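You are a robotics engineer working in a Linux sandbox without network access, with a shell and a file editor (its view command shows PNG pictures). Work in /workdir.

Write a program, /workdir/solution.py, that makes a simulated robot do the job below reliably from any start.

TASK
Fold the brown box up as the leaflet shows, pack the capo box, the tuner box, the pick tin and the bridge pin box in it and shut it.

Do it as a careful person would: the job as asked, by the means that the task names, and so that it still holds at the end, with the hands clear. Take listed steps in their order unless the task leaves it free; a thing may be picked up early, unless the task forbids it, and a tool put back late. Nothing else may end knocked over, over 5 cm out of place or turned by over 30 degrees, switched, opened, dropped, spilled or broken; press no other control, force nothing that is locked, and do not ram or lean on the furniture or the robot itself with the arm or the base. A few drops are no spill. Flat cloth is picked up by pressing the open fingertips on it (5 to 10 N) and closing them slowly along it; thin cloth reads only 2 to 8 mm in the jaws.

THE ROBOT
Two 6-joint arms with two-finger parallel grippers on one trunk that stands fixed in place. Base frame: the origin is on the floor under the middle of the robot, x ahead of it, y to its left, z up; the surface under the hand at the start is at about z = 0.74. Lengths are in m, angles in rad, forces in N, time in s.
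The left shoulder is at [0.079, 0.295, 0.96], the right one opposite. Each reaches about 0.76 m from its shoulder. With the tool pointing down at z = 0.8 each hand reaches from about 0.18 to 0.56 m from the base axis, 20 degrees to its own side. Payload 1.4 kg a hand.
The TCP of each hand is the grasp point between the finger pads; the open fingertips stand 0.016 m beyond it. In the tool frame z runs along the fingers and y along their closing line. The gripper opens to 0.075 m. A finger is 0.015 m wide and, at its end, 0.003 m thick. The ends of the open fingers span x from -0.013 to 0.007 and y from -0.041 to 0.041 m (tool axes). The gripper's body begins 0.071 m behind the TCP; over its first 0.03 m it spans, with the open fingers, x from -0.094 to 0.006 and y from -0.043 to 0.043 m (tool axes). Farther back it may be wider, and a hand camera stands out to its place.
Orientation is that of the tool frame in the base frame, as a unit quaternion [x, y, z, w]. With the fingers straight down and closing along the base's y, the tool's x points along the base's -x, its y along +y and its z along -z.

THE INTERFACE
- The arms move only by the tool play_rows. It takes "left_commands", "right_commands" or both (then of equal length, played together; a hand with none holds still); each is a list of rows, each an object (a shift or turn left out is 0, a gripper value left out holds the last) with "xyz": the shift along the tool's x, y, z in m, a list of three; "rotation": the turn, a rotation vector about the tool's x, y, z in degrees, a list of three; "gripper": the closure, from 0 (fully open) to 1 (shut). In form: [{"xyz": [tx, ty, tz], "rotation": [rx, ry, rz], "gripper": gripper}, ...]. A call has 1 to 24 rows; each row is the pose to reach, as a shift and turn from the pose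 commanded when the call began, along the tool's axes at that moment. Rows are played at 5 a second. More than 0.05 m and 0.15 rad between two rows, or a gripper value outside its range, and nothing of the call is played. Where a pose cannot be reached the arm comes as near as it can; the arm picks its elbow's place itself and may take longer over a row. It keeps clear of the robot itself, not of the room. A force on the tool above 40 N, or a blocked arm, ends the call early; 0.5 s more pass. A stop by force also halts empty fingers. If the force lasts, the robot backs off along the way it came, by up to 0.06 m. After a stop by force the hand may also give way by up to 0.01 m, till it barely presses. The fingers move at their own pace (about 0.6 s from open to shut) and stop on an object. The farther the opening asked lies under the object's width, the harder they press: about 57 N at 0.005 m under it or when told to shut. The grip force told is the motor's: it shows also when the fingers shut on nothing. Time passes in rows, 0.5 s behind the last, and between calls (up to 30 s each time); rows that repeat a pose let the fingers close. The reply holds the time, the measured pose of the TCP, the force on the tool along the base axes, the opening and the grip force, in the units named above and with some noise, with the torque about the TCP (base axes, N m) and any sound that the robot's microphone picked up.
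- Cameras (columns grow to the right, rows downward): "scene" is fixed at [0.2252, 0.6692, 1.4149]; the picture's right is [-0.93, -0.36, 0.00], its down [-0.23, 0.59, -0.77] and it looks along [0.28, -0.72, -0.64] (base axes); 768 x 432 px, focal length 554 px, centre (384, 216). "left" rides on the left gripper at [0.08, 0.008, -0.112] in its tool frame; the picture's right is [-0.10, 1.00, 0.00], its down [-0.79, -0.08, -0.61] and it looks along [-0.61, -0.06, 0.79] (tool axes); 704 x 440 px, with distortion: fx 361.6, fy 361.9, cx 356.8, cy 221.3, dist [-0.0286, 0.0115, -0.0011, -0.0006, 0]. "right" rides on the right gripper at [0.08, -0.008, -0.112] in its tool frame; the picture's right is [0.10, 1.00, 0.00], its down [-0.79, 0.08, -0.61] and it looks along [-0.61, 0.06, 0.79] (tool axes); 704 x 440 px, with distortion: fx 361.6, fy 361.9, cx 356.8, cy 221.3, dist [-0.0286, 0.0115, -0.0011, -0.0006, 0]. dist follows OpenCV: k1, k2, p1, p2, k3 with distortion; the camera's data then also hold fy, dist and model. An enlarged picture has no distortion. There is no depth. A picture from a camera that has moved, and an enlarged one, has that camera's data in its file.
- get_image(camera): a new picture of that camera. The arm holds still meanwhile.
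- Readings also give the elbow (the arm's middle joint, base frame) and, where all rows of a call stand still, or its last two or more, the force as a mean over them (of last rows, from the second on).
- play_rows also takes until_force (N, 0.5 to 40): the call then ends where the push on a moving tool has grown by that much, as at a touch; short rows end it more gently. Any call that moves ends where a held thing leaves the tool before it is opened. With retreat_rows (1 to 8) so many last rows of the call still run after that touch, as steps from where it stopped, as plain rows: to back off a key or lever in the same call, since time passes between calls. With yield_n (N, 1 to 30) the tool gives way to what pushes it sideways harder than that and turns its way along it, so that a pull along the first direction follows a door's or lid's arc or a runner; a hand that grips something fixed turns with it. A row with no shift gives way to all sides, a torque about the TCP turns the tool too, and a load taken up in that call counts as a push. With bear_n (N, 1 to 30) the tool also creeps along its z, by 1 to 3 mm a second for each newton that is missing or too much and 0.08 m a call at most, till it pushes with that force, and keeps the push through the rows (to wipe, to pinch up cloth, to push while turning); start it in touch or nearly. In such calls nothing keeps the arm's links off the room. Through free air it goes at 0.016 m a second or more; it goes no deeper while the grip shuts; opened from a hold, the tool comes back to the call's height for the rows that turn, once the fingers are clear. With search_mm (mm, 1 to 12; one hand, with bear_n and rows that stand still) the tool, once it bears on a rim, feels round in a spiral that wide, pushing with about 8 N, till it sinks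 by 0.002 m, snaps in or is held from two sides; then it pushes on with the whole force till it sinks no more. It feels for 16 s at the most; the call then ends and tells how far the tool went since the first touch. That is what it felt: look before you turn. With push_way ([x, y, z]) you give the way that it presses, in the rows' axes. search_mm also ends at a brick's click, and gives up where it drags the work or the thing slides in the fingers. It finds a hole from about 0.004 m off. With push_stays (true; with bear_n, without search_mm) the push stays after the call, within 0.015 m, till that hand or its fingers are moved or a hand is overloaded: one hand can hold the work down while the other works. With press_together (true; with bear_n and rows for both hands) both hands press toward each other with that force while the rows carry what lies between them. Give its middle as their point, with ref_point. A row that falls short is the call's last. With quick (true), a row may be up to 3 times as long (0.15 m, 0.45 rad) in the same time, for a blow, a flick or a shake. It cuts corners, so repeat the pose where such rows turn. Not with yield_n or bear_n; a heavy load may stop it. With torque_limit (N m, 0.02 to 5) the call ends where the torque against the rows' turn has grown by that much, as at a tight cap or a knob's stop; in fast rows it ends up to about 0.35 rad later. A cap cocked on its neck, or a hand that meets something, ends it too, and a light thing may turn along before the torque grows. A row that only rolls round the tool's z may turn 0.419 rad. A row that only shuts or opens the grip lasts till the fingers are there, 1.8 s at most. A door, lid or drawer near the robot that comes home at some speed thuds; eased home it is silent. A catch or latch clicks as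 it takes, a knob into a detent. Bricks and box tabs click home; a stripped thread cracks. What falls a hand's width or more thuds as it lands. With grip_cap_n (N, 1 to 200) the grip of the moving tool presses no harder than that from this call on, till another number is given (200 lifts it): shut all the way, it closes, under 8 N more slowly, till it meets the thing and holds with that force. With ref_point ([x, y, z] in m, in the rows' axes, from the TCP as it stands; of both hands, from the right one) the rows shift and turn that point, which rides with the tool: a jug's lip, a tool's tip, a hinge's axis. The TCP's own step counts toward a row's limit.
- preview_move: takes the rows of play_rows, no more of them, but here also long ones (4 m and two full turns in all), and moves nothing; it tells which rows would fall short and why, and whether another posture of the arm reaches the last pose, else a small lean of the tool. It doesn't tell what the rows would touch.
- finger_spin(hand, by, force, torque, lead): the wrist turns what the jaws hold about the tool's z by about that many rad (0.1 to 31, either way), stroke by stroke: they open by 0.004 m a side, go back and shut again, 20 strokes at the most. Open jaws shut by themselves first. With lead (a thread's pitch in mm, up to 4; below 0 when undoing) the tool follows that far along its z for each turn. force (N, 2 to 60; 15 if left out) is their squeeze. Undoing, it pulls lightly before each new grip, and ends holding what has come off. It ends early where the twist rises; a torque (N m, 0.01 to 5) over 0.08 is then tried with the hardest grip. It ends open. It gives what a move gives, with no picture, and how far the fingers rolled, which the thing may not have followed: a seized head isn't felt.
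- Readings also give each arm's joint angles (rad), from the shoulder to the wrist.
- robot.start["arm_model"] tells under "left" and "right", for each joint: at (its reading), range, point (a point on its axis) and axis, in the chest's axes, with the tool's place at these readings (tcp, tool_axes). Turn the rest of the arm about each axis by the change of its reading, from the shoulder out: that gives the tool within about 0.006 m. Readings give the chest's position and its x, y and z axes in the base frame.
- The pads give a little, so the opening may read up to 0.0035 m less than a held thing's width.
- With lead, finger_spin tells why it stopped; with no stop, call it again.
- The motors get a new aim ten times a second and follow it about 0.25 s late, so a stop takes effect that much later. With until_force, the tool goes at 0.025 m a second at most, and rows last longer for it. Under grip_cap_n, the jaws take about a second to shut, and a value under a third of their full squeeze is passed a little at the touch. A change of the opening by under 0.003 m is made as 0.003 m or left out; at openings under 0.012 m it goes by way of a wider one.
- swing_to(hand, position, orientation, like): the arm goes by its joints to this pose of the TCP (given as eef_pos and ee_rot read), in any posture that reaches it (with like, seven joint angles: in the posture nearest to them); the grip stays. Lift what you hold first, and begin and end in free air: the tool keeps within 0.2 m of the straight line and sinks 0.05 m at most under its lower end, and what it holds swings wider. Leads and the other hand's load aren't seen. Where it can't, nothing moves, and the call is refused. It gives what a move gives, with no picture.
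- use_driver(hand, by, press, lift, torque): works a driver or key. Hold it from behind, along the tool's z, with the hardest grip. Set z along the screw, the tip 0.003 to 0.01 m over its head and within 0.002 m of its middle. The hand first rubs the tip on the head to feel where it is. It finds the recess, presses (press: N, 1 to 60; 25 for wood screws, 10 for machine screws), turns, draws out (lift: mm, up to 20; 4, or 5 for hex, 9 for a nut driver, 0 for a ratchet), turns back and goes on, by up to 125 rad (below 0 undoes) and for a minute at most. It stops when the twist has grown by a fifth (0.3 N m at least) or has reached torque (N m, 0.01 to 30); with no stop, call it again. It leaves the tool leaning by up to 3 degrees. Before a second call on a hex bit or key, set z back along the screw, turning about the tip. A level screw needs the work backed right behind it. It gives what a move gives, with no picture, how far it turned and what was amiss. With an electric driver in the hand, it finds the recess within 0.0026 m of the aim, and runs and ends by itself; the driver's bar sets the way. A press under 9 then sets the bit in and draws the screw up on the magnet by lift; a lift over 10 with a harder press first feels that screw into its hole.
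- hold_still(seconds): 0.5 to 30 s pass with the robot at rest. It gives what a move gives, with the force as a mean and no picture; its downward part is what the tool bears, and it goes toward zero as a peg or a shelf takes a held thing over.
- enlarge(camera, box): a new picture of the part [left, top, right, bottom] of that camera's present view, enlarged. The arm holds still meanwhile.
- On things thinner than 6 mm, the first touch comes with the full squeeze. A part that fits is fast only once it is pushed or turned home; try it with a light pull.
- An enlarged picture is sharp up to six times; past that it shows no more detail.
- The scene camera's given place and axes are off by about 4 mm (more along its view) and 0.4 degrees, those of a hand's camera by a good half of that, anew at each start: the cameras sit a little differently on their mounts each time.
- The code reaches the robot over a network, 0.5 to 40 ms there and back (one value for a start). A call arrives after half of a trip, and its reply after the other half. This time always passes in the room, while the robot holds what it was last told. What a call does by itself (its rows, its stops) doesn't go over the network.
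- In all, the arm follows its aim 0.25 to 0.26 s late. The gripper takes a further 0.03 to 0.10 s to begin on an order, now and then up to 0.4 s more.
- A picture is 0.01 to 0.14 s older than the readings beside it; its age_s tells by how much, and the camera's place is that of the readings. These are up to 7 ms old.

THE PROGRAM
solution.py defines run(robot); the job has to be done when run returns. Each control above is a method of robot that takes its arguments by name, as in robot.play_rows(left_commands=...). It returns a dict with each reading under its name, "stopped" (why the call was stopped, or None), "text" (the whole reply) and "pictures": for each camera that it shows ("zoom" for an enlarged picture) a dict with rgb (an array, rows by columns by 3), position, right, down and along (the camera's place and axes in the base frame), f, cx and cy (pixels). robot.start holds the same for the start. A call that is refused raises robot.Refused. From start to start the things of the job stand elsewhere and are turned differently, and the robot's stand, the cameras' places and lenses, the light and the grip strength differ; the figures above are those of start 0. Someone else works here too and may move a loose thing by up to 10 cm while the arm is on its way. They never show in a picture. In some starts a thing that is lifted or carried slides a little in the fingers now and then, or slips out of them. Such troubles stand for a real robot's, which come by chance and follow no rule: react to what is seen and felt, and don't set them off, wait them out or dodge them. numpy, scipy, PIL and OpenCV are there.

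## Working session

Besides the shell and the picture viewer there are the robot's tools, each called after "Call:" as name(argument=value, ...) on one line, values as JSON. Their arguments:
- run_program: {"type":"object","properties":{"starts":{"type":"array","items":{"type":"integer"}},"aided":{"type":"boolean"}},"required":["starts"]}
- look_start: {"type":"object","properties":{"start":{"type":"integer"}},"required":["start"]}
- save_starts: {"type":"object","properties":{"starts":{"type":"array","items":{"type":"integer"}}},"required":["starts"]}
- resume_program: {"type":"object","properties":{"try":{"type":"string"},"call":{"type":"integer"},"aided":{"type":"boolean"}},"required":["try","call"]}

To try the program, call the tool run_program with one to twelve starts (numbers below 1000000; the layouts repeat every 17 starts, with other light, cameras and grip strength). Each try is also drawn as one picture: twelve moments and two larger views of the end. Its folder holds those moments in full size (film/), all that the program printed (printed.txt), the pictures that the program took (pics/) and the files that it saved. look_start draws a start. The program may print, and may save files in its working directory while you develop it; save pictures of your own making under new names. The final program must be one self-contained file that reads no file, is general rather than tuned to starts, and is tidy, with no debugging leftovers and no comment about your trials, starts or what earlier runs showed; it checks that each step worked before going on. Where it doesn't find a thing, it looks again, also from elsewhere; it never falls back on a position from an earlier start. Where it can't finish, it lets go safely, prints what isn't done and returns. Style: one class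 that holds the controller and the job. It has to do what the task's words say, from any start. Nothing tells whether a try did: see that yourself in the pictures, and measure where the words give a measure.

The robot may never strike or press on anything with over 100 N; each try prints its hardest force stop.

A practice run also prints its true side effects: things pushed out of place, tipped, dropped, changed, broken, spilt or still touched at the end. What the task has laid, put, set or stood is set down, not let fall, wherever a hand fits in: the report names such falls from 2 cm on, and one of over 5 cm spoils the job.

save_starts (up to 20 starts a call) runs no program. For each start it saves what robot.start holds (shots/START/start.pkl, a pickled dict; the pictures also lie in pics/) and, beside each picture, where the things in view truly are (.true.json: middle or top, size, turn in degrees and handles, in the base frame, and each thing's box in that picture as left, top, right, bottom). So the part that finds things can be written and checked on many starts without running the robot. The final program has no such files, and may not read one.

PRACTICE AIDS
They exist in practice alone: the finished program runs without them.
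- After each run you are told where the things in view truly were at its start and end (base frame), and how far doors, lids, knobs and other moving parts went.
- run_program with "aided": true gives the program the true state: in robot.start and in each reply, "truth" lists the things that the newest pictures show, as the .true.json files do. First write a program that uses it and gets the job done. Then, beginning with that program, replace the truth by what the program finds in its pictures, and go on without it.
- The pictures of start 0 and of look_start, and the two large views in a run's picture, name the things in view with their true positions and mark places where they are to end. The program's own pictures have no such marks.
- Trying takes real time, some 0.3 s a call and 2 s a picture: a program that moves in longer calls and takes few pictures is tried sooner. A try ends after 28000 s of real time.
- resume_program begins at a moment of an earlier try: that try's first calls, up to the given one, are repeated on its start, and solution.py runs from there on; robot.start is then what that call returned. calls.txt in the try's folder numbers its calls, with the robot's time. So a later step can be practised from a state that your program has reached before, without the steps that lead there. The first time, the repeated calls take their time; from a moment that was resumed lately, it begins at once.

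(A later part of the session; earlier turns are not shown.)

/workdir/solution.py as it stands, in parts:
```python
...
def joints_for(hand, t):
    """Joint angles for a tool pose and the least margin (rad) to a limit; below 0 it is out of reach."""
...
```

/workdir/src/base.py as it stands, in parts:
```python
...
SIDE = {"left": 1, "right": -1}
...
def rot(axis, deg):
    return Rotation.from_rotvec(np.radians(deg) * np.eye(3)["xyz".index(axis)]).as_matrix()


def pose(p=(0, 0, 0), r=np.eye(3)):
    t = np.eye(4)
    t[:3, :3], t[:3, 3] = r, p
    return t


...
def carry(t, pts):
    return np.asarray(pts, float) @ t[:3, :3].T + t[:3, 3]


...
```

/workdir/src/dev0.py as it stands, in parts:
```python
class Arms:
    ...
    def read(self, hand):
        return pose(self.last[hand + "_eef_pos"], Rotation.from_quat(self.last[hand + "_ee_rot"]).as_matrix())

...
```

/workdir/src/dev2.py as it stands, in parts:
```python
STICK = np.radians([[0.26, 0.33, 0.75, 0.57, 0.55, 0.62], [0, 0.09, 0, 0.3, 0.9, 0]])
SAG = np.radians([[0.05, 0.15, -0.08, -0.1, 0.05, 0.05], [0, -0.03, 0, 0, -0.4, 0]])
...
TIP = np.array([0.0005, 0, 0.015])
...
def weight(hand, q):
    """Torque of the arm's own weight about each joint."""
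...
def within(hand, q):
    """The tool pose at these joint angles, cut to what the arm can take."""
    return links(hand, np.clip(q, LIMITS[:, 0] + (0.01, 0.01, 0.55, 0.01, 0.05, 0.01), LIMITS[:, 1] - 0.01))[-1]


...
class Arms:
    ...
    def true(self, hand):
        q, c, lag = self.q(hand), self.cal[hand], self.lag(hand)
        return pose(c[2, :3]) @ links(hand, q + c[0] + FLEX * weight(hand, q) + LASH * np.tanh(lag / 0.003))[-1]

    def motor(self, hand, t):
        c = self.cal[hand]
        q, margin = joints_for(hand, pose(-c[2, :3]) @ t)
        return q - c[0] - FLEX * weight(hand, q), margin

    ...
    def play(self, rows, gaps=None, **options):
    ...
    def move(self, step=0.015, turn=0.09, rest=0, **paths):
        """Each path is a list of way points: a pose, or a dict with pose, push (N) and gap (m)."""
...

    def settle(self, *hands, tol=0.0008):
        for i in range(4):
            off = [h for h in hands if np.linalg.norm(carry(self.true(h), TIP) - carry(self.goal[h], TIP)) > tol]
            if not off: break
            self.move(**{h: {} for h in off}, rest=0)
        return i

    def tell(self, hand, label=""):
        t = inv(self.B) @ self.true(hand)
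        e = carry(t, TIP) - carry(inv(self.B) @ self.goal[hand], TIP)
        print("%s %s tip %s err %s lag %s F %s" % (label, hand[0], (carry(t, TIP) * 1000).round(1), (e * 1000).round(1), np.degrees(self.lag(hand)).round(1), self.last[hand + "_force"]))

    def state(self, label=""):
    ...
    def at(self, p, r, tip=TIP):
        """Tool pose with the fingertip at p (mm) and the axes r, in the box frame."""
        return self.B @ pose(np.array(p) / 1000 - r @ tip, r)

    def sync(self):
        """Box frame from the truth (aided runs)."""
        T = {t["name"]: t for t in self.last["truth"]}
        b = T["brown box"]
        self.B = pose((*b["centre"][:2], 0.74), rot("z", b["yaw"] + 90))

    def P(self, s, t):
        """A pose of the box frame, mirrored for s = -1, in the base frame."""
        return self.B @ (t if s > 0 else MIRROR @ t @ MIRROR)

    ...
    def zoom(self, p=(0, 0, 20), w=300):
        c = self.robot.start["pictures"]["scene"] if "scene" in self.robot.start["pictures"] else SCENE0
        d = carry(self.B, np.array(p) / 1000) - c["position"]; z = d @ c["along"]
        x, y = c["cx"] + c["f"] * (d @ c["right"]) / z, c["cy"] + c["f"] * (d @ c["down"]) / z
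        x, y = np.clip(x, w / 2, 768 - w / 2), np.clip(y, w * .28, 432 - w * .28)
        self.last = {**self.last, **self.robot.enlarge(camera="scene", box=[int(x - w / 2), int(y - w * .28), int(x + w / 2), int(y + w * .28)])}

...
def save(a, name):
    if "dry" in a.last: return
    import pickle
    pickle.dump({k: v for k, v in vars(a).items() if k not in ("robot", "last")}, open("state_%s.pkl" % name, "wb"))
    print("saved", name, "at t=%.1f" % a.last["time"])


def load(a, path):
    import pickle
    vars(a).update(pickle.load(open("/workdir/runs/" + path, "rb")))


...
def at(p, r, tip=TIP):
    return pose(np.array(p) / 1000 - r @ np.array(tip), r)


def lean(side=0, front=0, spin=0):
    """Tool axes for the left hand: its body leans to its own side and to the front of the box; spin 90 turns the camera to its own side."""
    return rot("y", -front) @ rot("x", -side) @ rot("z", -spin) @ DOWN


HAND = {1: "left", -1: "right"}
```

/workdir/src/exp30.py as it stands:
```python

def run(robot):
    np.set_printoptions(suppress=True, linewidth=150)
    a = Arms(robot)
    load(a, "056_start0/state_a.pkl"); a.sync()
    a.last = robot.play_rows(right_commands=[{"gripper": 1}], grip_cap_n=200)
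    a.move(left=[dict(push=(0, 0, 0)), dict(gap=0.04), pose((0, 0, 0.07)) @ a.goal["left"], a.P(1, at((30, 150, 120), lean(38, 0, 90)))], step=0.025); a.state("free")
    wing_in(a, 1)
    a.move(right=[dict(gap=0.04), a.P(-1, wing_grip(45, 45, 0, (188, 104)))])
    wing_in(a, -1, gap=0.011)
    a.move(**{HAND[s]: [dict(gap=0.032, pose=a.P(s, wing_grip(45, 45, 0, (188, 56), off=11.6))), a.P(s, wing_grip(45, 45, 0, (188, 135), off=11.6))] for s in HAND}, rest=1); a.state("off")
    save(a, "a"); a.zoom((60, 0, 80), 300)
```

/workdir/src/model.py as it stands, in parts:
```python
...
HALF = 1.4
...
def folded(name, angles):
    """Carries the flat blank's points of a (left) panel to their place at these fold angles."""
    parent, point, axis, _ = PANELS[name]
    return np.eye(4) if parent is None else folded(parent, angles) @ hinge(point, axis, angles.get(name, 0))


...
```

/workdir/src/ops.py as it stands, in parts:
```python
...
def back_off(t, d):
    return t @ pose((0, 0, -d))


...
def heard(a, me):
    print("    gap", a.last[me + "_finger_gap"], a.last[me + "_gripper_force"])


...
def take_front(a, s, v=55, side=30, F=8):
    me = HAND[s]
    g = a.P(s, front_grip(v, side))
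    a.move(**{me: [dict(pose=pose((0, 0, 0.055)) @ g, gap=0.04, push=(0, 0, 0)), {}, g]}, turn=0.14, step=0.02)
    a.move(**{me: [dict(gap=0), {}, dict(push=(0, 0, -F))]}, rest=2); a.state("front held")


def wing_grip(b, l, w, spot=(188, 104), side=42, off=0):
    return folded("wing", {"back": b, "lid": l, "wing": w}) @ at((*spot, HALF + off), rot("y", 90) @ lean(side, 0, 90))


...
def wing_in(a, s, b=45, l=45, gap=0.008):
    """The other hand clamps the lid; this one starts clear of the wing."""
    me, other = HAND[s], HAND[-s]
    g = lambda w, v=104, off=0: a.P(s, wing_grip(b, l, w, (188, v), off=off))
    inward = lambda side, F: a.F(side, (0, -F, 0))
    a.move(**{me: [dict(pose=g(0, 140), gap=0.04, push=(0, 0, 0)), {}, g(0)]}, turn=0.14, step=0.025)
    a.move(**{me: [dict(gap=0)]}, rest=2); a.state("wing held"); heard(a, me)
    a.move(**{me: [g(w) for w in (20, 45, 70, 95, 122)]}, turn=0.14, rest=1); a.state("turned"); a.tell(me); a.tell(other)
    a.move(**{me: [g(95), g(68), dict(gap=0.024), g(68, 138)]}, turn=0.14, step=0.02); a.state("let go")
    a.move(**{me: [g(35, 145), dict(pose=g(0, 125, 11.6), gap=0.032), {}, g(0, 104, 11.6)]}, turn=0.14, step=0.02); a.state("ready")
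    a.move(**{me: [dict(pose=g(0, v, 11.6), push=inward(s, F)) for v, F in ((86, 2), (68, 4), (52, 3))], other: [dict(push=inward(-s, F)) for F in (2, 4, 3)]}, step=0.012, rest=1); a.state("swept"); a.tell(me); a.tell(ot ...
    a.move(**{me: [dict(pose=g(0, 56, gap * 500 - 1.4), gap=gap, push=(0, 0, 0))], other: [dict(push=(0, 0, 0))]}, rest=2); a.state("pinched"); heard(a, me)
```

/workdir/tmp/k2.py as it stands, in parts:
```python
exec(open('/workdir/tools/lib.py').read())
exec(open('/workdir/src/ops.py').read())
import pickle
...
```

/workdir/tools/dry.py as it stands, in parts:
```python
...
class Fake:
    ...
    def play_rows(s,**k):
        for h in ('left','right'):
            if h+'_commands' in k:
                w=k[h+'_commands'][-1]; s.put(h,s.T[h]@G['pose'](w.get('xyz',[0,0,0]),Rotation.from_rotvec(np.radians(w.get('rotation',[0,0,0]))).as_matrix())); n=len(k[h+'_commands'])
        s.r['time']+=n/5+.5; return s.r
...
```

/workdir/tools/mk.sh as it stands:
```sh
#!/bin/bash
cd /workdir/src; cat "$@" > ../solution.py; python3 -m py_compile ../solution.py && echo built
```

```bash
cd /workdir; python3 - <<'E'
s=open('src/ops.py').read()
i=s.index('    a.move(**{me: [g(35, 145)')
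s=s[:i]+'''    G = 0.024
    off = G * 500 - 2.4
    a.move(**{me: [g(35, 145), dict(pose=g(0, 128, off), gap=G), {}, g(0, 106, off)]}, turn=0.14, step=0.02); a.state("ready"); a.tell(me); a.tell(other)
    for v, F in ((87, 4), (75, 8), (66, 9), (58, 9)):
        a.move(**{me: [dict(pose=g(0, v, off), push=inward(s, F))], other: [dict(push=inward(-s, F))]}, step=0.012, rest=1); a.state("swept %d" % v); a.tell(me); a.tell(other)
    for gp, F in ((0.018, 7), (0.014, 5), (gap, 2)):
        a.move(**{me: [dict(pose=g(0, 58, gp * 500 - 1.4), gap=gp, push=inward(s, F))], other: [dict(push=inward(-s, F))]}, rest=2); a.state("pinched"); heard(a, me); a.tell(me); a.tell(other)
    a.move(**{h: dict(push=(0, 0, 0)) for h in SIDE})
'''
open('src/ops.py','w').write(s)
E
sh tools/mk.sh base.py model.py dev2.py ops.py exp30.py; python3 tools/dryall.py 0
```

```text
built
                  0 |    0
free            102 |   70 |  121  t=4
wing held       111 |   42 |  232  t=7
turned           26 |   52 |  129  t=11
let go           40 |   61 |   99  t=14
ready           107 |   47 |  108  t=17
swept 87         94 |    8 |  272  t=18
swept 75         82 |    8 |  273  t=19
swept 66         73 |    8 |  276  t=20
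swept 58         65 |    8 |  281  t=21
pinched          65 |    8 |  279  t=22
pinched          65 |    8 |  284  t=23
pinched          65 |    8 |  281  t=24
wing held        65 |    8 |  280  t=29
turned           23 |   20 |  148  t=34
let go           36 |   31 |  131  t=37
ready            98 |   16 |  147  t=40
swept 87         86 |   14 |  287  t=41
swept 75         74 |   13 |  283  t=42
swept 66         65 |   13 |  284  t=43
swept 58         57 |   12 |  283  t=44
pinched          57 |   11 |  283  t=45
pinched          57 |   10 |  282  t=46
pinched          57 |    9 |  284  t=47
off              53 |    9 |  264  t=50
```

Call:
resume_program(try="056_start0", call=117, aided=true)

```text
start 0: the program ran to its end; ended at 311 s after 31 calls; force stops 0; side effects: none; picture: runs/058_start0/film.png
truly, at the start (base frame, m): brown box middle [0.412, 0.05, 0.741], turned -84.0 degrees; capo box middle [0.492, 0.26, 0.749], turned -39.0 degrees; brown box inside top [0.414, 0.05, 0.743], turned -84.0 degrees; tuner box middle [0.325, -0.184, 0.749], turned -121.0 degrees; pick tin middle [0.646, 0.278, 0.748], turned -124.0 degrees; bridge pin box middle [0.654, -0.116, 0.748], turned 15.0 degrees; brown box left front ear middle [0.306, 0.148, 0.741], turned to -0.0 degrees (shut 90.0, open 0.0); brown box left side middle [0.4, 0.159, 0.741], turned to 0.0 degrees (shut 90.0, open 0.0); brown box left back ear middle [0.491, 0.169, 0.741], turned to 0.0 degrees (shut 90.0, open 0.0); brown box front wall middle [0.321, 0.04, 0.741], turned to -0.0 degrees (shut 90.0, open 0.0); patch lead middle [0.353, -0.4, 0.743]; power lead middle [0.353, -0.488, 0.743]; brown box wall top middle [0.295, 0.037, 0.741], turned to -0.0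 degrees (shut 90.0, open 0.0); brown box inner wall middle [0.27, 0.034, 0.741], turned to 0.0 degrees (shut 90.0, open 0.0); power lead middle [0.353, -0.312, 0.743]; brown box back wall middle [0.503, 0.06, 0.741], turned to -0.0 degrees (shut 90.0, open 0.0)
truly, at the end (base frame, m): brown box middle [0.395, 0.111, 0.741], turned -103.0 degrees; capo box middle [0.492, 0.26, 0.749], turned -39.0 degrees; brown box inside top [0.397, 0.11, 0.743], turned -103.0 degrees; tuner box middle [0.325, -0.184, 0.749], turned -121.0 degrees; pick tin middle [0.646, 0.278, 0.748], turned -124.0 degrees; brown box left lid wing middle [0.52, 0.177, 0.836], turned to 55.3 degrees (shut 90.0, open 0.0); brown box left back ear middle [0.475, 0.156, 0.764], turned to 83.7 degrees (shut 90.0, open 0.0); brown box lid middle [0.513, 0.084, 0.83], turned to 40.6 degrees (shut 90.0, open 0.0); brown box left side middle [0.414, 0.196, 0.764], turned to 88.8 degrees (shut 90.0, open 0.0); brown box right lid wing middle [0.492, -0.012, 0.833], turned to -1.5 degrees (shut 90.0, open 0.0); brown box back wall middle [0.481, 0.092, 0.755], turned to 35.8 degrees (shut 90.0, open 0.0); brown box left front ear middle [0.344, 0.182, 0.765], turned to 89.6 degrees (shut 90.0, open 0.0); brown box right back ear middle [0.447, 0.037, 0.763], turned to 88.1 degrees (shut 90.0, open 0.0); brown box wall top middle [0.331, 0.125, 0.787], turned to 78.1 degrees (shut 90.0, open 0.0); brown box inner wall middle [0.334, 0.124, 0.766], turned to 100.8 degrees (shut 90.0, open 0.0); brown box front wall middle [0.327, 0.126, 0.764], turned to 89.5 degrees (shut 90.0, open 0.0)
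truly, parts that move: brown box left front ear turns from 90 (shut) to 0 (open) degrees: -0 at the start, -0 to 89.8 on the way, 89.6 at the end; brown box left side turns from 90 (shut) to 0 (open) degrees: 0 at the start, 0 to 88.8 on the way, 88.8 at the end; brown box left back ear turns from 90 (shut) to 0 (open) degrees: 0 at the start, 0 to 85.8 on the way, 83.7 at the end; brown box front wall turns from 90 (shut) to 0 (open) degrees: -0 at the start, -0 to 90.3 on the way, 89.5 at the end; brown box wall top turns from 90 (shut) to 0 (open) degrees: -0 at the start, -0 to 79.8 on the way, 78.1 at the end; brown box inner wall turns from 90 (shut) to 0 (open) degrees: 0 at the start, 0 to 100.8 on the way, 100.8 at the end; brown box back wall turns from 90 (shut) to 0 (open) degrees: -0 at the start, -0 to 50.5 on the way, 35.8 at the end; brown box right lid wing turns from 90 (shut) to 0 (open) degrees: 0.1 at the start, -1.9 to 0.6 on the way, -1.5 at the end
 0.8] F [-0.5, -0.3, -1.3]
swept 87 t=300 box [0.463, 0.075, 0.742] -124.0 tilt 1 bw=50 iw=101 l=45 lbe=86 lf=1 llw=61 ls=89 rbe=88 rlw=-2 wt=78
 r tip [ 90.6 -73.3 113.6] err [-0.6 13.7  6.4] lag [ 0.3  0.8 -0.7 -0.9 -1.3  0.6] F [-4.3, -2.1, -0.3]
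 l tip [ 94.2  46.6 105.8] err [ -4.  -11.4  -1.4] lag [ 0.2 -0.8 -1.2 -0.  -2.1  0.4] F [0.6, -0.1, 0.0]
swept 75 t=301 box [0.45, 0.104, 0.744] -121.0 tilt 2 bw=50 iw=101 l=44 lbe=86 lf=1 llw=61 rbe=88 rlw=-2 rs=92 wt=78
 r tip [ 86.3 -40.3 122. ] err [-4.9 34.7 14.8] lag [ 0.1  0.8 -0.9 -1.  -1.6  0.2] F [-3.2, -1.5, 0.9]
 l tip [ 86.7  28.6 111. ] err [-11.6 -29.4   3.8] lag [ 0.1 -0.9 -1.5 -0.9 -2.2  0.3] F [-1.9, 0.8, -0.7]
swept 66 t=302 box [0.447, 0.11, 0.745] -120.0 tilt 2 bw=50 iw=101 l=44 lbe=86 lf=1 llw=61 rbe=88 rlw=-2 rs=92 wt=78
 r tip [ 86.5 -31.7 126.7] err [-4.7 34.3 19.4] lag [ 0.5  1.  -0.7 -1.  -1.3  0.4] F [-2.9, -0.8, 0.8]
 l tip [ 88.9  23.4 115.1] err [ -9.3 -34.6   7.9] lag [ 0.1 -1.3 -1.3 -0.6 -2.   0.1] F [-1.1, 0.2, -0.1]
swept 58 t=303 box [0.444, 0.121, 0.744] -120.0 tilt 1 bw=50 iw=101 l=43 lbe=86 llw=61 rbe=88 rlw=-2 rs=92 wt=78
 r tip [ 86.1 -22.5 126.1] err [-5.1 35.5 18.9] lag [ 0.5  0.8 -0.8 -0.8 -0.8  0.5] F [-1.1, -2.2, -0.2]
 l tip [ 88.8  23.1 115.3] err [ -9.5 -34.9   8.1] lag [ 0.1 -1.3 -1.3 -0.6 -1.9  0.1] F [0.0, 0.8, -0.9]
pinched t=305 box [0.406, 0.124, 0.741] -111.0 tilt 0 bw=45 l=38 lbe=85 lf=-1 llw=61 ls=89 rbe=88 rlw=-1 rs=92 wt=78
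    gap 0.0174 0.1
 r tip [ 88.9 -23.8 125.4] err [-4.3 34.2 18.2] lag [ 0.1  1.1 -1.3  0.8  0.6 -0.2] F [-4.5, -0.6, 0.5]
 l tip [ 89.8  23.9 115.4] err [ -8.4 -34.1   8.2] lag [-0.2 -1.3 -1.2  0.3 -0.1  0.2] F [-0.4, 0.3, -1.0]
pinched t=306 box [0.4, 0.119, 0.741] -107.0 tilt 0 bw=42 l=39 lbe=85 lf=-2 llw=61 ls=89 rbe=88 rs=92 wt=78
    gap 0.0151 0.0
 r tip [ 92.7 -28.3 123.2] err [-2.5 29.7 16. ] lag [-0.2  1.  -0.6  0.8  0.8 -0.4] F [-1.9, -0.3, 0.5]
 l tip [ 91.4  31.9 111.8] err [ -6.8 -26.1   4.6] lag [-0.4 -1.2 -1.1  0.4 -0.2  0.5] F [-0.5, 0.1, -0.4]
pinched t=308 box [0.396, 0.114, 0.742] -105.0 tilt 0 bw=38 l=43 lbe=84 lf=-2 llw=61 ls=89 rbe=88 rlw=-2 rs=92 wt=78
    gap 0.0112 1.1
 r tip [ 93.7 -41.7 116.1] err [-3.  16.3  8.9] lag [-0.3  1.  -0.7  0.7  0.9 -0.3] F [-3.7, -0.3, -0.2]
 l tip [ 94.7  45.4 107.3] err [ -3.5 -12.6   0.1] lag [-0.4 -0.8 -0.6  0.4 -0.2  0.2] F [2.0, 0.3, 0.1]
off t=311 box [0.395, 0.111, 0.741] -103.0 tilt 0 bw=36 l=41 lbe=84 lf=-2 lfe=90 llw=55 ls=89 rbe=88 rlw=-2 wt=78
saved a at t=311.2
```

```bash
cd /workdir; head -32 runs/058_start0/printed.txt; ls runs/058_start0/film; cat runs/058_start0/calls.txt | tail -34 | cut -c1-100 | head -14
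```

```text
free t=262 box [0.393, 0.025, 0.742] -89.0 tilt 0 bw=48 l=42 lbe=86 lf=-1 lfe=90 ls=89 rbe=89 rs=92
wing held t=265 box [0.391, 0.025, 0.742] -89.0 tilt 0 bw=48 l=42 lbe=86 lf=-1 lfe=90 ls=89 rbe=89 rs=92
    gap 0.0021 56.5
turned t=270 box [0.39, 0.024, 0.744] -90.0 tilt 1 bw=48 l=41 lbe=86 lf=-8 lfe=90 llw=120 ls=89 rbe=89 rs=92
 l tip [ 79.7  67.  100.7] err [-2.3 -3.  -6.5] lag [-0.5  0.2 -2.   2.8 -0.2  2.4] F [-4.1, 2.5, 0.1]
 r tip [ 97.3 -73.6 105. ] err [-3.5 -7.6 -2.3] lag [ 0.5  0.5 -0.7 -0.9 -0.3 -1.3] F [-1.6, -0.7, 0.2]
let go t=273 box [0.388, 0.027, 0.743] -90.0 tilt 1 bw=47 l=41 lbe=86 lf=-1 lfe=90 llw=61 ls=89 rbe=89 rs=92
ready t=276 box [0.389, 0.027, 0.743] -90.0 tilt 1 bw=47 l=41 lbe=86 lf=-1 lfe=90 llw=61 ls=89 rbe=89 rs=92
 l tip [ 85.5 109.2  97.4] err [-5.8  3.2 -9.8] lag [ 0.1  0.4 -1.5 -1.  -0.5  1.3] F [-4.0, 0.3, -0.8]
 r tip [ 96.5 -68.9 104.3] err [-4.3 -2.9 -2.9] lag [ 0.   0.3 -0.5 -0.7 -0.5 -0.7] F [-3.6, -0.2, -0.4]
swept 87 t=277 box [0.392, 0.029, 0.743] -89.0 tilt 1 bw=47 l=42 lbe=86 lf=-1 lfe=90 llw=90 ls=89 rbe=89 rs=92
 l tip [84.1 91.  99.2] err [-7.2  4.  -8. ] lag [ 1.2  0.3 -1.8 -2.2 -3.9  0.9] F [-3.9, 3.9, 0.3]
 r tip [ 99.1 -66.4 105.6] err [-1.7 -0.4 -1.6] lag [ 1.2 -0.8 -0.5 -2.2 -3.3 -0.3] F [3.7, -2.5, -0.2]
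swept 75 t=278 box [0.396, 0.025, 0.743] -90.0 tilt 1 bw=47 l=42 lbe=86 lf=-1 lfe=90 llw=93 ls=89 rbe=89 rs=92
 l tip [ 83.8  82.7 100.1] err [-7.4  7.7 -7.1] lag [ 3.   0.4 -2.3 -4.1 -7.2  0.5] F [-6.0, 9.7, 0.5]
 r tip [100.8 -69.5 105.1] err [-0.  -3.5 -2.1] lag [ 2.6 -0.5 -1.  -4.1 -6.9 -0.3] F [-0.6, -9.2, 0.5]
swept 66 t=279 box [0.399, 0.022, 0.742] -91.0 tilt 1 bw=47 l=42 lbe=86 lf=-1 lfe=90 llw=94 ls=89 rbe=89 rs=92
 l tip [ 86.7  77.1 100. ] err [-4.6 11.1 -7.2] lag [ 3.9  0.1 -2.  -4.8 -8.6  0.4] F [-4.5, 13.1, 1.1]
 r tip [102.1 -71.7 105.1] err [ 1.3 -5.7 -2.1] lag [ 3.4 -0.5 -1.3 -4.7 -8.5 -0.3] F [-0.7, -12.2, -1.1]
swept 58 t=280 box [0.399, 0.02, 0.742] -91.0 tilt 0 bw=47 l=42 lbe=86 lf=-1 lfe=90 llw=95 ls=89 rbe=89 rs=92
 l tip [87.2 74.9 99.1] err [-4.  16.9 -8.1] lag [ 4.5 -0.4 -2.5 -5.  -7.8  0.2] F [-4.2, 15.2, 0.6]
 r tip [103.4 -74.  105.5] err [ 2.6 -8.  -1.7] lag [ 3.7 -0.5 -1.2 -4.8 -8.5 -0.1] F [-1.0, -13.5, -0.9]
pinched t=281 box [0.4, 0.018, 0.742] -91.0 tilt 0 bw=47 l=42 lbe=86 lf=-1 lfe=90 llw=95 ls=89 rbe=89 rs=92
    gap 0.0182 0.4
 l tip [91.7 73.9 99.4] err [-1.5 15.9 -7.8] lag [ 3.8  0.3 -2.3 -3.5 -7.3 -0.7] F [-4.6, 12.9, 0.7]
 r tip [103.4 -76.8 104.4] err [  2.6 -10.8  -2.8] lag [ 3.3 -0.4 -0.7 -4.2 -7.  -0.2] F [1.3, -11.5, -0.4]
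pinched t=282 box [0.4, 0.017, 0.742] -91.0 tilt 0 bw=47 l=42 lbe=86 lf=-1 lfe=90 llw=94 ls=89 rbe=89 rs=92
    gap 0.014 0.1
 l tip [94.4 74.4 97.9] err [-0.9 16.4 -9.3] lag [ 3.2 -0.  -1.6 -2.3 -5.8 -0.3] F [-2.6, 9.8, 1.2]
 r tip [103.6 -77.2 103.8] err [  2.8 -11.2  -3.4] lag [ 2.7 -0.5 -0.9 -3.3 -5.5  0.3] F [-1.1, -9.1, -0.1]
pinched t=283 box [0.399, 0.016, 0.742] -91.0 tilt 0 bw=47 l=43 lbe=86 lf=-1 lfe=90 llw=93 ls=89 rbe=89 rs=92
    gap 0.0083 0.7
00_255s.png
01_255s.png
02_270s.png
03_270s.png
04_270s.png
05_284s.png
06_284s.png
07_300s.png
08_300s.png
09_300s.png
10_311s.png
11_311s.png
115 252.3 s play_rows
116 254.7 s play_rows
117 257.2 s play_rows
118 258.5 s play_rows
119 262.2 s play_rows
120 264.0 s play_rows
121 265.3 s play_rows
122 269.8 s play_rows
123 272.6 s play_rows
124 275.7 s play_rows
125 276.9 s play_rows
126 278.0 s play_rows
127 278.9 s play_rows
128 279.9 s play_rows
```

```bash
cd /workdir; python3 - <<'E'
s=open('src/ops.py').read()
i=s.index('    G = 0.024\n')
s=s[:i]+'''    fork = lambda v, n, gap, F=0: dict(pose=g(0, v, n - gap * 500), gap=gap, push=inward(s, F))
    a.move(**{me: [g(35, 145), fork(128, 20, 0.032), {}, fork(108, 20, 0.032)]}, turn=0.14, step=0.02); a.settle(me); a.state("ready"); a.tell(me); a.tell(other)
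    for v, n, gp, F in ((87, 20, 0.032, 4), (76, 20, 0.029, 7), (66, 20, 0.022, 9), (58, 18, 0.02, 9), (58, 13, 0.014, 5), (58, gap * 1000 - 1.4, gap, 2)):
        a.move(**{me: [fork(v, n, gp, F)], other: [dict(push=inward(-s, F))]}, step=0.012, rest=1); a.state("swept %d" % v); heard(a, me); a.tell(me); a.tell(other)
    a.move(**{h: dict(push=(0, 0, 0)) for h in SIDE})
'''
open('src/ops.py','w').write(s)
E
cat > src/exp31.py <<'E'

def run(robot):
    np.set_printoptions(suppress=True, linewidth=150)
    a = Arms(robot)
    load(a, "056_start0/state_a.pkl"); a.sync()
    a.last = robot.play_rows(right_commands=[{"gripper": 1}], grip_cap_n=200)
    a.move(left=[dict(push=(0, 0, 0)), dict(gap=0.04), pose((0, 0, 0.07)) @ a.goal["left"], a.P(1, at((30, 150, 120), lean(38, 0, 90)))], step=0.025); a.state("free")
    wing_in(a, 1)
    save(a, "a"); a.zoom((60, 0, 80), 300)
E
sh tools/mk.sh base.py model.py dev2.py ops.py exp31.py; python3 tools/dryall.py 0
```

```text
built
                  0 |    0
free            102 |   70 |  121  t=4
wing held       111 |   42 |  232  t=7
turned           26 |   52 |  129  t=11
let go           40 |   61 |   99  t=14
ready           107 |   44 |  108  t=19
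swept 87         94 |    8 |  277  t=21
swept 76         83 |    8 |  278  t=22
swept 66         73 |    8 |  276  t=23
swept 58         65 |    8 |  282  t=23
swept 58         65 |    8 |  280  t=25
swept 58         65 |    8 |  281  t=26
```

Call:
resume_program(try="056_start0", call=117, aided=true)

```text
start 0: the program ran to its end; ended at 290 s after 21 calls; force stops 0; side effects: spares box lid is still touched; spares box right dust is still touched; spares box left dust is still touched; spares box flap is still touched; picture: runs/059_start0/film.png
truly, at the start (base frame, m): brown box middle [0.412, 0.05, 0.741], turned -84.0 degrees; capo box middle [0.492, 0.26, 0.749], turned -39.0 degrees; brown box inside top [0.414, 0.05, 0.743], turned -84.0 degrees; tuner box middle [0.325, -0.184, 0.749], turned -121.0 degrees; pick tin middle [0.646, 0.278, 0.748], turned -124.0 degrees; bridge pin box middle [0.654, -0.116, 0.748], turned 15.0 degrees; brown box left front ear middle [0.306, 0.148, 0.741], turned to -0.0 degrees (shut 90.0, open 0.0); brown box left side middle [0.4, 0.159, 0.741], turned to 0.0 degrees (shut 90.0, open 0.0); brown box left back ear middle [0.491, 0.169, 0.741], turned to 0.0 degrees (shut 90.0, open 0.0); brown box front wall middle [0.321, 0.04, 0.741], turned to -0.0 degrees (shut 90.0, open 0.0); patch lead middle [0.353, -0.4, 0.743]; power lead middle [0.353, -0.488, 0.743]; brown box wall top middle [0.295, 0.037, 0.741], turned to -0.0 degrees (shut 90.0, open 0.0); brown box inner wall middle [0.27, 0.034, 0.741], turned to 0.0 degrees (shut 90.0, open 0.0); power lead middle [0.353, -0.312, 0.743]; brown box back wall middle [0.503, 0.06, 0.741], turned to -0.0 degrees (shut 90.0, open 0.0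)
truly, at the end (base frame, m): brown box middle [0.394, 0.036, 0.747], turned -89.0 degrees; capo box middle [0.492, 0.26, 0.749], turned -39.0 degrees; brown box inside top [0.396, 0.036, 0.749], turned -89.0 degrees; tuner box middle [0.325, -0.184, 0.749], turned -121.0 degrees; pick tin middle [0.646, 0.278, 0.748], turned -124.0 degrees; bridge pin box middle [0.654, -0.116, 0.748], turned 15.0 degrees; brown box left lid wing middle [0.488, 0.099, 0.852], turned to 166.0 degrees (shut 90.0, open 0.0); brown box right lid wing middle [0.494, -0.065, 0.845], turned to -0.3 degrees (shut 90.0, open 0.0); brown box lid middle [0.493, 0.033, 0.847], turned to 41.6 degrees (shut 90.0, open 0.0); brown box lid flap middle [0.492, 0.03, 0.929], turned to -0.3 degrees (shut 90.0, open 0.0); brown box left back ear middle [0.461, 0.098, 0.774], turned to 85.5 degrees (shut 90.0, open 0.0); brown box right back ear middle [0.461, -0.024, 0.768], turned to 88.6 degrees (shut 90.0, open 0.0); brown box back wall middle [0.478, 0.037, 0.766], turned to 47.2 degrees (shut 90.0, open 0.0); brown box right side middle [0.395, -0.05, 0.766], turned to 91.6 degrees (shut 90.0, open 0.0); brown box left side middle [0.393, 0.122, 0.773], turned to 88.8 degrees (shut 90.0, open 0.0); brown box wall top middle [0.327, 0.033, 0.791], turned to 78.2 degrees (shut 90.0, open 0.0)
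truly, parts that move: brown box left front ear turns from 90 (shut) to 0 (open) degrees: -0 at the start, -0 to 89.8 on the way, 89.6 at the end; brown box left side turns from 90 (shut) to 0 (open) degrees: 0 at the start, 0 to 88.8 on the way, 88.8 at the end; brown box left back ear turns from 90 (shut) to 0 (open) degrees: 0 at the start, 0 to 85.5 on the way, 85.5 at the end; brown box front wall turns from 90 (shut) to 0 (open) degrees: -0 at the start, -0 to 90.3 on the way, 90.3 at the end; brown box wall top turns from 90 (shut) to 0 (open) degrees: -0 at the start, -0 to 79.8 on the way, 78.2 at the end; brown box inner wall turns from 90 (shut) to 0 (open) degrees: 0 at the start, 0 to 100.8 on the way, 100.8 at the end; brown box back wall turns from 90 (shut) to 0 (open) degrees: -0 at the start, -0 to 47.7 on the way, 47.2 at the end; brown box right lid wing turns from 90 (shut) to 0 (open) degrees: 0.1 at the start, -0.5 to 0.6 on the way, -0.3 at the end
9, 0.027, 0.743] -90.0 tilt 1 bw=47 l=41 lbe=86 lf=-1 lfe=90 llw=61 ls=89 rbe=89 rs=92
 l tip [ 91.6 109.9  97.3] err [ -5.2   1.9 -10. ] lag [-0.5 -1.9 -1.6  0.7 -1.9  0.1] F [-0.5, 0.5, -1.3]
 r tip [ 97.5 -70.4 104.3] err [-3.4 -4.4 -2.9] lag [ 0.1  0.3 -0.5 -0.7 -0.5 -0.6] F [-3.7, -1.4, -0.2]
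swept 87 t=280 box [0.392, 0.029, 0.744] -89.0 tilt 1 bw=47 l=42 lbe=85 lf=-1 lfe=90 llw=101 ls=89 rbe=89 rs=92
    gap 0.033 0.4
 l tip [ 88.3  85.1 101.1] err [-8.5 -1.9 -6.1] lag [ 0.7  0.2 -1.5 -2.3 -3.2  0.9] F [-3.6, 4.3, 1.0]
 r tip [ 99.4 -66.1 105.3] err [-1.4 -0.1 -1.9] lag [ 1.2 -0.9 -0.4 -2.2 -3.3 -0.3] F [-0.3, -2.7, -1.4]
swept 76 t=281 box [0.396, 0.037, 0.746] -89.0 tilt 2 bw=47 l=42 lbe=86 lf=-2 lfe=90 llw=133 ls=89 rbe=89 rs=92
    gap 0.0299 11.0
 l tip [ 87.2  64.6 104. ] err [ -8.1 -11.4  -3.3] lag [ 0.9 -0.9 -1.4 -2.5 -4.6  0.9] F [-1.1, 5.2, 0.4]
 r tip [102.1 -58.3 107.6] err [1.3 7.7 0.4] lag [ 1.5 -0.9 -0.6 -2.1 -4.9  0.1] F [0.9, -4.7, -0.3]
  stopped: stopped in row 2 (left hand): the held thing left the tool; the comman
swept 66 t=284 box [0.395, 0.039, 0.747] -90.0 tilt 3 bw=47 l=41 lbe=86 lfe=90 llw=149 ls=89 rbe=89 rs=92
    gap 0.0218 1.4
 l tip [ 91.6  54.6 109.5] err [ -0.2 -11.4   2.3] lag [ 2.4 -1.5 -0.6 -2.5 -4.4  0.2] F [1.1, 7.8, -0.4]
 r tip [100.5 -58.7 109. ] err [-0.3  7.3  1.8] lag [ 2.2 -1.3 -0.7 -2.7 -5.9 -0.3] F [1.3, -6.3, -1.4]
swept 58 t=285 box [0.395, 0.039, 0.748] -89.0 tilt 3 bw=47 l=41 lbe=86 lf=-4 llw=154 ls=89 rbe=89 rs=92 wt=78
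    gap 0.0192 1.8
 l tip [ 92.5  49.7 113.8] err [-0.3 -8.3  6.6] lag [ 3.   0.5 -1.2 -2.3 -4.   0.4] F [-3.9, 10.2, 0.5]
 r tip [ 99.9 -58.4 109.7] err [-0.9  7.6  2.4] lag [ 2.3 -0.5 -0.7 -2.8 -5.3 -0.9] F [0.5, -8.7, -0.4]
swept 58 t=287 box [0.394, 0.039, 0.749] -89.0 tilt 4 bw=47 l=41 lbe=86 lf=-3 llw=165 ls=89 rbe=89 rs=92 wt=78
    gap 0.0125 2.7
 l tip [ 94.6  49.9 115.5] err [-0.2 -8.1  8.3] lag [ 1.6  0.9 -1.  -0.8 -1.1 -0.2] F [-4.4, 4.7, 0.5]
 r tip [ 99.5 -59.7 109.4] err [-1.3  6.3  2.2] lag [ 1.3 -0.4 -0.5 -1.5 -2.2 -0.6] F [1.7, -4.0, -0.4]
  stopped: stopped in row 3 (left hand): the held thing left the tool; the comman
swept 58 t=289 box [0.393, 0.039, 0.748] -89.0 tilt 4 bw=47 l=41 lbe=86 llw=167 ls=89 rbe=89 rs=92 wt=78
    gap 0.0122 1.6
 l tip [ 96.3  51.6 115.3] err [-1.9 -6.4  8.1] lag [ 0.5  1.1 -0.8 -0.2  1.1 -0.4] F [-4.6, 1.7, 0.6]
 r tip [ 99.4 -61.3 108. ] err [-1.5  4.7  0.8] lag [ 0.4 -0.4 -0.2 -0.3  0.2 -0.3] F [1.1, -1.4, -0.8]
saved a at t=289.6
```

```bash
cd /workdir; tail -3 runs/059_start0/calls.txt; python3 - <<'E'
s=open('src/dev2.py').read()
i=s.index('    def settle('); j=s.index('    def tell(')
s=s[:i]+'''    def settle(self, *hands, tol=0.001):
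        for i in range(5):
            rows = {}
            for h in hands:
                if np.linalg.norm(carry(self.true(h), TIP) - carry(self.goal[h], TIP)) > tol:
                    q, now = self.motor(h, self.goal[h])[0], self.motor(h, self.true(h))[0]
                    d, load, lag = q - now, weight(h, q), self.lag(h)
                    edge = np.maximum(np.sign(d) * (SAG[0] + SAG[1] * load) + 0.85 * (STICK[0] + STICK[1] * abs(load)), np.sign(d) * lag)
                    rows[h] = [within(h, self.q(h) + np.where(abs(d) > 0.001, d + np.sign(d) * edge, lag))]
            if not rows: break
            self.play(rows)
        return i

'''+s[j:]
open('src/dev2.py','w').write(s)
s=open('src/ops.py').read()
s=s.replace("((87, 20, 0.032, 4), (76, 20, 0.029, 7), (66, 20, 0.022, 9), (58, 18, 0.02, 9), (58, 13, 0.014, 5), (58, gap * 1000 - 1.4, gap, 2))","((87, 20, 0.032, 4), (74, 20, 0.029, 6), (62, 20, 0.022, 5), (58, gap * 1000 - 1.4, gap, 2))")
s+='''

def tuck_grip(b, l, k, v=45, side=50):
    return folded("tuck", {"back": b, "lid": l, "tuck": k}) @ at((256, v, HALF), rot("y", 90) @ lean(side, 0, 90))


def tuck_in(a, s, b=45, l=45, top=110):
    me, other = HAND[s], HAND[-s]
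    g = lambda k, d=0: a.P(s, back_off(tuck_grip(b, l, k), d))
    a.move(**{me: [dict(pose=g(0, 0.05), gap=0.04), {}, g(0)]}, turn=0.14, step=0.025)
    a.move(**{me: [dict(gap=0)]}, rest=2); a.state("tuck held"); heard(a, me)
    a.move(**{me: [g(k) for k in np.linspace(20, top, 5)]}, turn=0.14, rest=1); a.state("turned"); a.tell(me); a.tell(other)
    a.move(**{me: [g(85), g(62), dict(gap=0.024), g(62, 0.045)]}, turn=0.14, step=0.02); a.state("let go")
'''
open('src/ops.py','w').write(s)
E
cat > src/exp32.py <<'E'

def run(robot):
    np.set_printoptions(suppress=True, linewidth=150)
    a = Arms(robot)
    load(a, "059_start0/state_a.pkl")
    a.gap["left"] = 0.0122
    a.move(right=[dict(gap=0.04), a.P(-1, wing_grip(45, 45, 0, (188, 104)))])
    wing_in(a, -1, gap=0.015)
    a.move(left=[dict(gap=0.032, pose=a.P(1, wing_grip(45, 45, 0, (188, 58), off=10))), a.P(1, wing_grip(45, 45, 0, (188, 135), off=10))], rest=1); a.state("off")
    a.move(left=[a.P(1, wing_grip(45, 45, 0, (250, 135)))], step=0.025)
    tuck_in(a, 1)
    save(a, "a"); a.zoom((60, 0, 80), 300)
E
sed -i 's/S=pickle.load(open(.\/workdir\/runs\/.+p,.rb.)); a.sync()/S=pickle.load(open("\/workdir\/runs\/"+p,"rb")); a.B=S["B"]/' tools/dryall.py
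sh tools/mk.sh base.py model.py dev2.py ops.py exp32.py; python3 tools/dryall.py 0
```

```text
136 288.7 s play_rows
137 289.6 s play_rows
138 289.6 s enlarge
built
                  0 |    0
wing held        65 |   31 |  281  t=4
turned           18 |   36 |  121  t=9
let go           31 |   45 |   98  t=12
ready            97 |   36 |  111  t=18
swept 87         86 |   35 |  274  t=19
swept 74         73 |   34 |  272  t=20
swept 62         61 |   34 |  272  t=21
swept 58         57 |   33 |  273  t=22
off              57 |   33 |  264  t=25
tuck held        63 |   26 |  271  t=29
turned           63 |  -64 |  139  t=33
let go           67 |  -53 |  128  t=36
```

```bash
cd /workdir; cat > tmp/t.py <<'E'
exec(open('/workdir/solution.py').read())
np.set_printoptions(suppress=True, precision=2, linewidth=150)
for x,y in ((0.39,0.02),(0.41,-0.03)):
 B=pose((x,y,0.74))
 for b,l in ((45,45),(45,30),(45,15),(60,45)):
  for side in (42,55,70,80):
    r=[joints_for("left",B@tuck_grip(b,l,k,45,side)) for k in (0,40,80,110)]
    print(x,b,l,side,[round(m*100) for q,m in r], r[0][0], r[-1][0])
E
python3 tmp/t.py
```

```text
0.39 45 45 42 [24, 85, 10, -67] [ 0.33  0.66  1.21  0.98  0.88 -1.14] [ 0.51  1.15  2.36 -2.21  1.33 -1.74]
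0.39 45 45 55 [36, 82, 8, -60] [ 0.25  0.62  1.39  0.79  0.66 -1.15] [ 0.38  1.1   2.37 -2.14  0.97 -1.72]
0.39 45 45 70 [36, 48, 11, -45] [ 0.18  0.6   1.58  0.49  0.39 -1.07] [ 0.25  1.04  2.31 -1.99  0.59 -1.72]
0.39 45 45 80 [19, 28, 14, -30] [ 0.15  0.61  1.74  0.1   0.23 -0.86] [ 0.18  0.99  2.24 -1.84  0.35 -1.75]
0.39 45 30 42 [-19, 61, 66, -26] [ 0.28  1.23  0.24  1.67  0.8  -1.19] [ 0.48  0.89  2.41 -1.8   1.31 -1.61]
0.39 45 30 55 [-6, 68, 59, -22] [ 0.22  1.26  0.24  1.59  0.59 -1.18] [ 0.35  0.88  2.38 -1.76  0.96 -1.61]
0.39 45 30 70 [11, 43, 52, -11] [ 0.16  0.96  0.96  1.03  0.34 -1.09] [ 0.23  0.89  2.28 -1.65  0.58 -1.61]
0.39 45 30 80 [15, 24, 30, -1] [ 0.13  0.86  1.29  0.53  0.19 -0.83] [ 0.17  0.9   2.17 -1.55  0.34 -1.61]
0.39 45 15 42 [-59, 19, 76, 20] [ 0.25  1.33  0.24  1.87  0.74 -1.25] [ 0.43  0.7   2.34 -1.33  1.27 -1.49]
0.39 45 15 55 [-45, 27, 74, 20] [ 0.19  1.35  0.24  1.79  0.54 -1.24] [ 0.32  0.74  2.29 -1.33  0.93 -1.5 ]
0.39 45 15 70 [-26, 36, 48, 25] [ 0.14  1.39  0.24  1.63  0.3  -1.14] [ 0.21  0.81  2.17 -1.29  0.56 -1.5 ]
0.39 45 15 80 [-5, 20, 27, 28] [ 0.12  1.34  0.42  1.18  0.15 -0.84] [ 0.16  0.87  2.05 -1.25  0.33 -1.49]
0.39 60 45 42 [71, 51, -50, -99] [ 0.41  0.28  1.83  0.48  1.   -1.1 ] [ 0.55  1.38  2.26 -2.52  1.31 -1.88]
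0.39 60 45 55 [71, 49, -47, -92] [ 0.31  0.28  1.94  0.31  0.75 -1.12] [ 0.41  1.31  2.31 -2.46  0.97 -1.85]
0.39 60 45 70 [42, 53, -35, -77] [ 0.22  0.33  2.05  0.04  0.46 -1.07] [ 0.27  1.19  2.32 -2.3   0.59 -1.85]
0.39 60 45 80 [24, 32, -24, -58] [ 0.17  0.4   2.13 -0.3   0.28 -0.91] [ 0.2   1.1   2.31 -2.12  0.36 -1.9 ]
0.41 45 45 42 [9, 86, 22, -49] [ 0.41  0.83  0.94  1.03  0.91 -1.04] [ 0.61  1.14  2.2  -2.02  1.42 -1.77]
0.41 45 45 55 [24, 90, 19, -43] [ 0.34  0.73  1.21  0.75  0.69 -1.01] [ 0.49  1.1   2.22 -1.97  1.08 -1.75]
0.41 45 45 70 [41, 58, 19, -29] [ 0.28  0.69  1.47  0.33  0.44 -0.87] [ 0.37  1.04  2.18 -1.83  0.7  -1.76]
0.41 45 45 80 [27, 38, 21, -14] [ 0.25  0.69  1.66 -0.16  0.3  -0.6 ] [ 0.3   1.    2.11 -1.68  0.47 -1.8 ]
0.41 45 30 42 [-33, 45, 72, -11] [ 0.36  1.24  0.24  1.58  0.8  -1.08] [ 0.58  0.92  2.23 -1.65  1.41 -1.62]
0.41 45 30 55 [-17, 54, 65, -8] [ 0.3   1.27  0.24  1.45  0.6  -1.04] [ 0.46  0.91  2.22 -1.62  1.07 -1.61]
0.41 45 30 70 [4, 50, 57, 1] [ 0.25  1.05  0.81  0.87  0.37 -0.86] [ 0.34  0.92  2.13 -1.53  0.69 -1.62]
0.41 45 30 80 [21, 33, 41, 10] [ 0.22  0.92  1.24  0.18  0.24 -0.49] [ 0.28  0.94  2.03 -1.43  0.46 -1.63]
0.41 45 15 42 [-73, 4, 78, 32] [ 0.31  1.34  0.24  1.79  0.72 -1.15] [ 0.53  0.77  2.15 -1.22  1.36 -1.48]
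0.41 45 15 55 [-56, 15, 80, 30] [ 0.27  1.36  0.24  1.67  0.52 -1.1 ] [ 0.42  0.8   2.12 -1.23  1.03 -1.49]
0.41 45 15 70 [-31, 27, 57, 33] [ 0.22  1.39  0.24  1.37  0.3  -0.88] [ 0.32  0.87  2.01 -1.21  0.66 -1.48]
0.41 45 15 80 [-3, 27, 37, 35] [ 0.2   1.31  0.54  0.66  0.19 -0.39] [ 0.26  0.93  1.89 -1.18  0.44 -1.46]
0.41 60 45 42 [56, 69, -30, -79] [ 0.5   0.42  1.65  0.48  1.05 -1.01] [ 0.65  1.35  2.1  -2.33  1.4  -1.93]
0.41 60 45 55 [69, 65, -29, -73] [ 0.41  0.39  1.8   0.25  0.81 -1.  ] [ 0.52  1.28  2.17 -2.26  1.08 -1.9 ]
0.41 60 45 70 [50, 62, -20, -57] [ 0.33  0.43  1.94 -0.1   0.54 -0.91] [ 0.4   1.17  2.2  -2.1   0.71 -1.92]
0.41 60 45 80 [34, 45, -11, -38] [ 0.29  0.5   2.03 -0.48  0.37 -0.72] [ 0.33  1.08  2.19 -1.92  0.48 -1.98]
```

```bash
cd /workdir; python3 - <<'E'
s=open('src/ops.py').read()
i=s.index('def tuck_in')
s=s[:i]+'''def tuck_in(a, s):
    me, other = HAND[s], HAND[-s]
    g = lambda b, l, k, d=0: a.P(s, back_off(tuck_grip(b, l, k), d))
    a.move(**{me: [dict(pose=g(44, 42, 0, 0.045), gap=0.04), {}, g(44, 42, 0)]}, turn=0.14, step=0.025)
    a.move(**{me: [dict(gap=0)]}, rest=2); a.state("tuck held"); heard(a, me)
    a.move(**{me: [g(*x) for x in ((44, 42, 20), (40, 32, 50), (37, 25, 80), (35, 20, 112))]}, turn=0.14, rest=1); a.state("turned"); a.tell(me); a.tell(other)
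    a.move(**{me: [g(38, 30, 85), g(43, 40, 60), dict(gap=0.024), g(43, 40, 60, 0.045)]}, turn=0.14, step=0.02); a.state("let go")
'''
open('src/ops.py','w').write(s)
E
cat > src/exp32.py <<'E'

def run(robot):
    np.set_printoptions(suppress=True, linewidth=150)
    a = Arms(robot)
    load(a, "059_start0/state_a.pkl")
    a.gap["left"] = 0.0122
    a.move(right=[dict(gap=0.04), a.P(-1, wing_grip(45, 45, 0, (188, 104)))])
    wing_in(a, -1, gap=0.015)
    a.move(**{HAND[s]: [dict(gap=0.034, pose=a.P(s, wing_grip(45, 45, 0, (188, 58), off=10))), a.P(s, wing_grip(45, 45, 0, (188, 125), off=10))] for s in HAND}, rest=1); a.state("off")
    a.sync()
    a.move(right=[a.P(-1, wing_grip(45, 45, 0, (260, 125)))], left=[a.P(1, at((0, 130, 120), lean(35, 0, 90)))], step=0.025)
    take_front(a, 1)
    tuck_in(a, -1)
    save(a, "a"); a.zoom((60, 0, 80), 300)
E
sh tools/mk.sh base.py model.py dev2.py ops.py exp32.py; python3 tools/dryall.py 0
```

```text
built
                  0 |    0
wing held        65 |   31 |  281  t=4
turned           18 |   36 |  121  t=9
let go           31 |   45 |   98  t=12
ready            97 |   36 |  111  t=18
swept 87         86 |   35 |  274  t=19
swept 74         73 |   34 |  272  t=20
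swept 62         61 |   34 |  272  t=21
swept 58         57 |   33 |  273  t=22
off              57 |   33 |  264  t=25
front held      146 |    0 |  111  t=31
tuck held       100 |  -13 |  273  t=34
turned           77 |    4 |  257  t=38
let go           65 |   63 |  195  t=40
```

```bash
cd /workdir; sed -i 's/def tuck_grip(b, l, k, v=45, side=50)/def tuck_grip(b, l, k, v=48, side=62)/' src/ops.py; sed -i 's/wing_grip(45, 45, 0, (260, 125))/back_off(tuck_grip(44, 42, 0), 0.07)/' src/exp32.py; sh tools/mk.sh base.py model.py dev2.py ops.py exp32.py; python3 tools/dryall.py 0 | tail -4
```

```text
built
front held      158 |   -5 |  111  t=32
tuck held       111 |   -2 |  325  t=35
turned          104 |   15 |  268  t=38
let go           90 |   62 |  212  t=40
```

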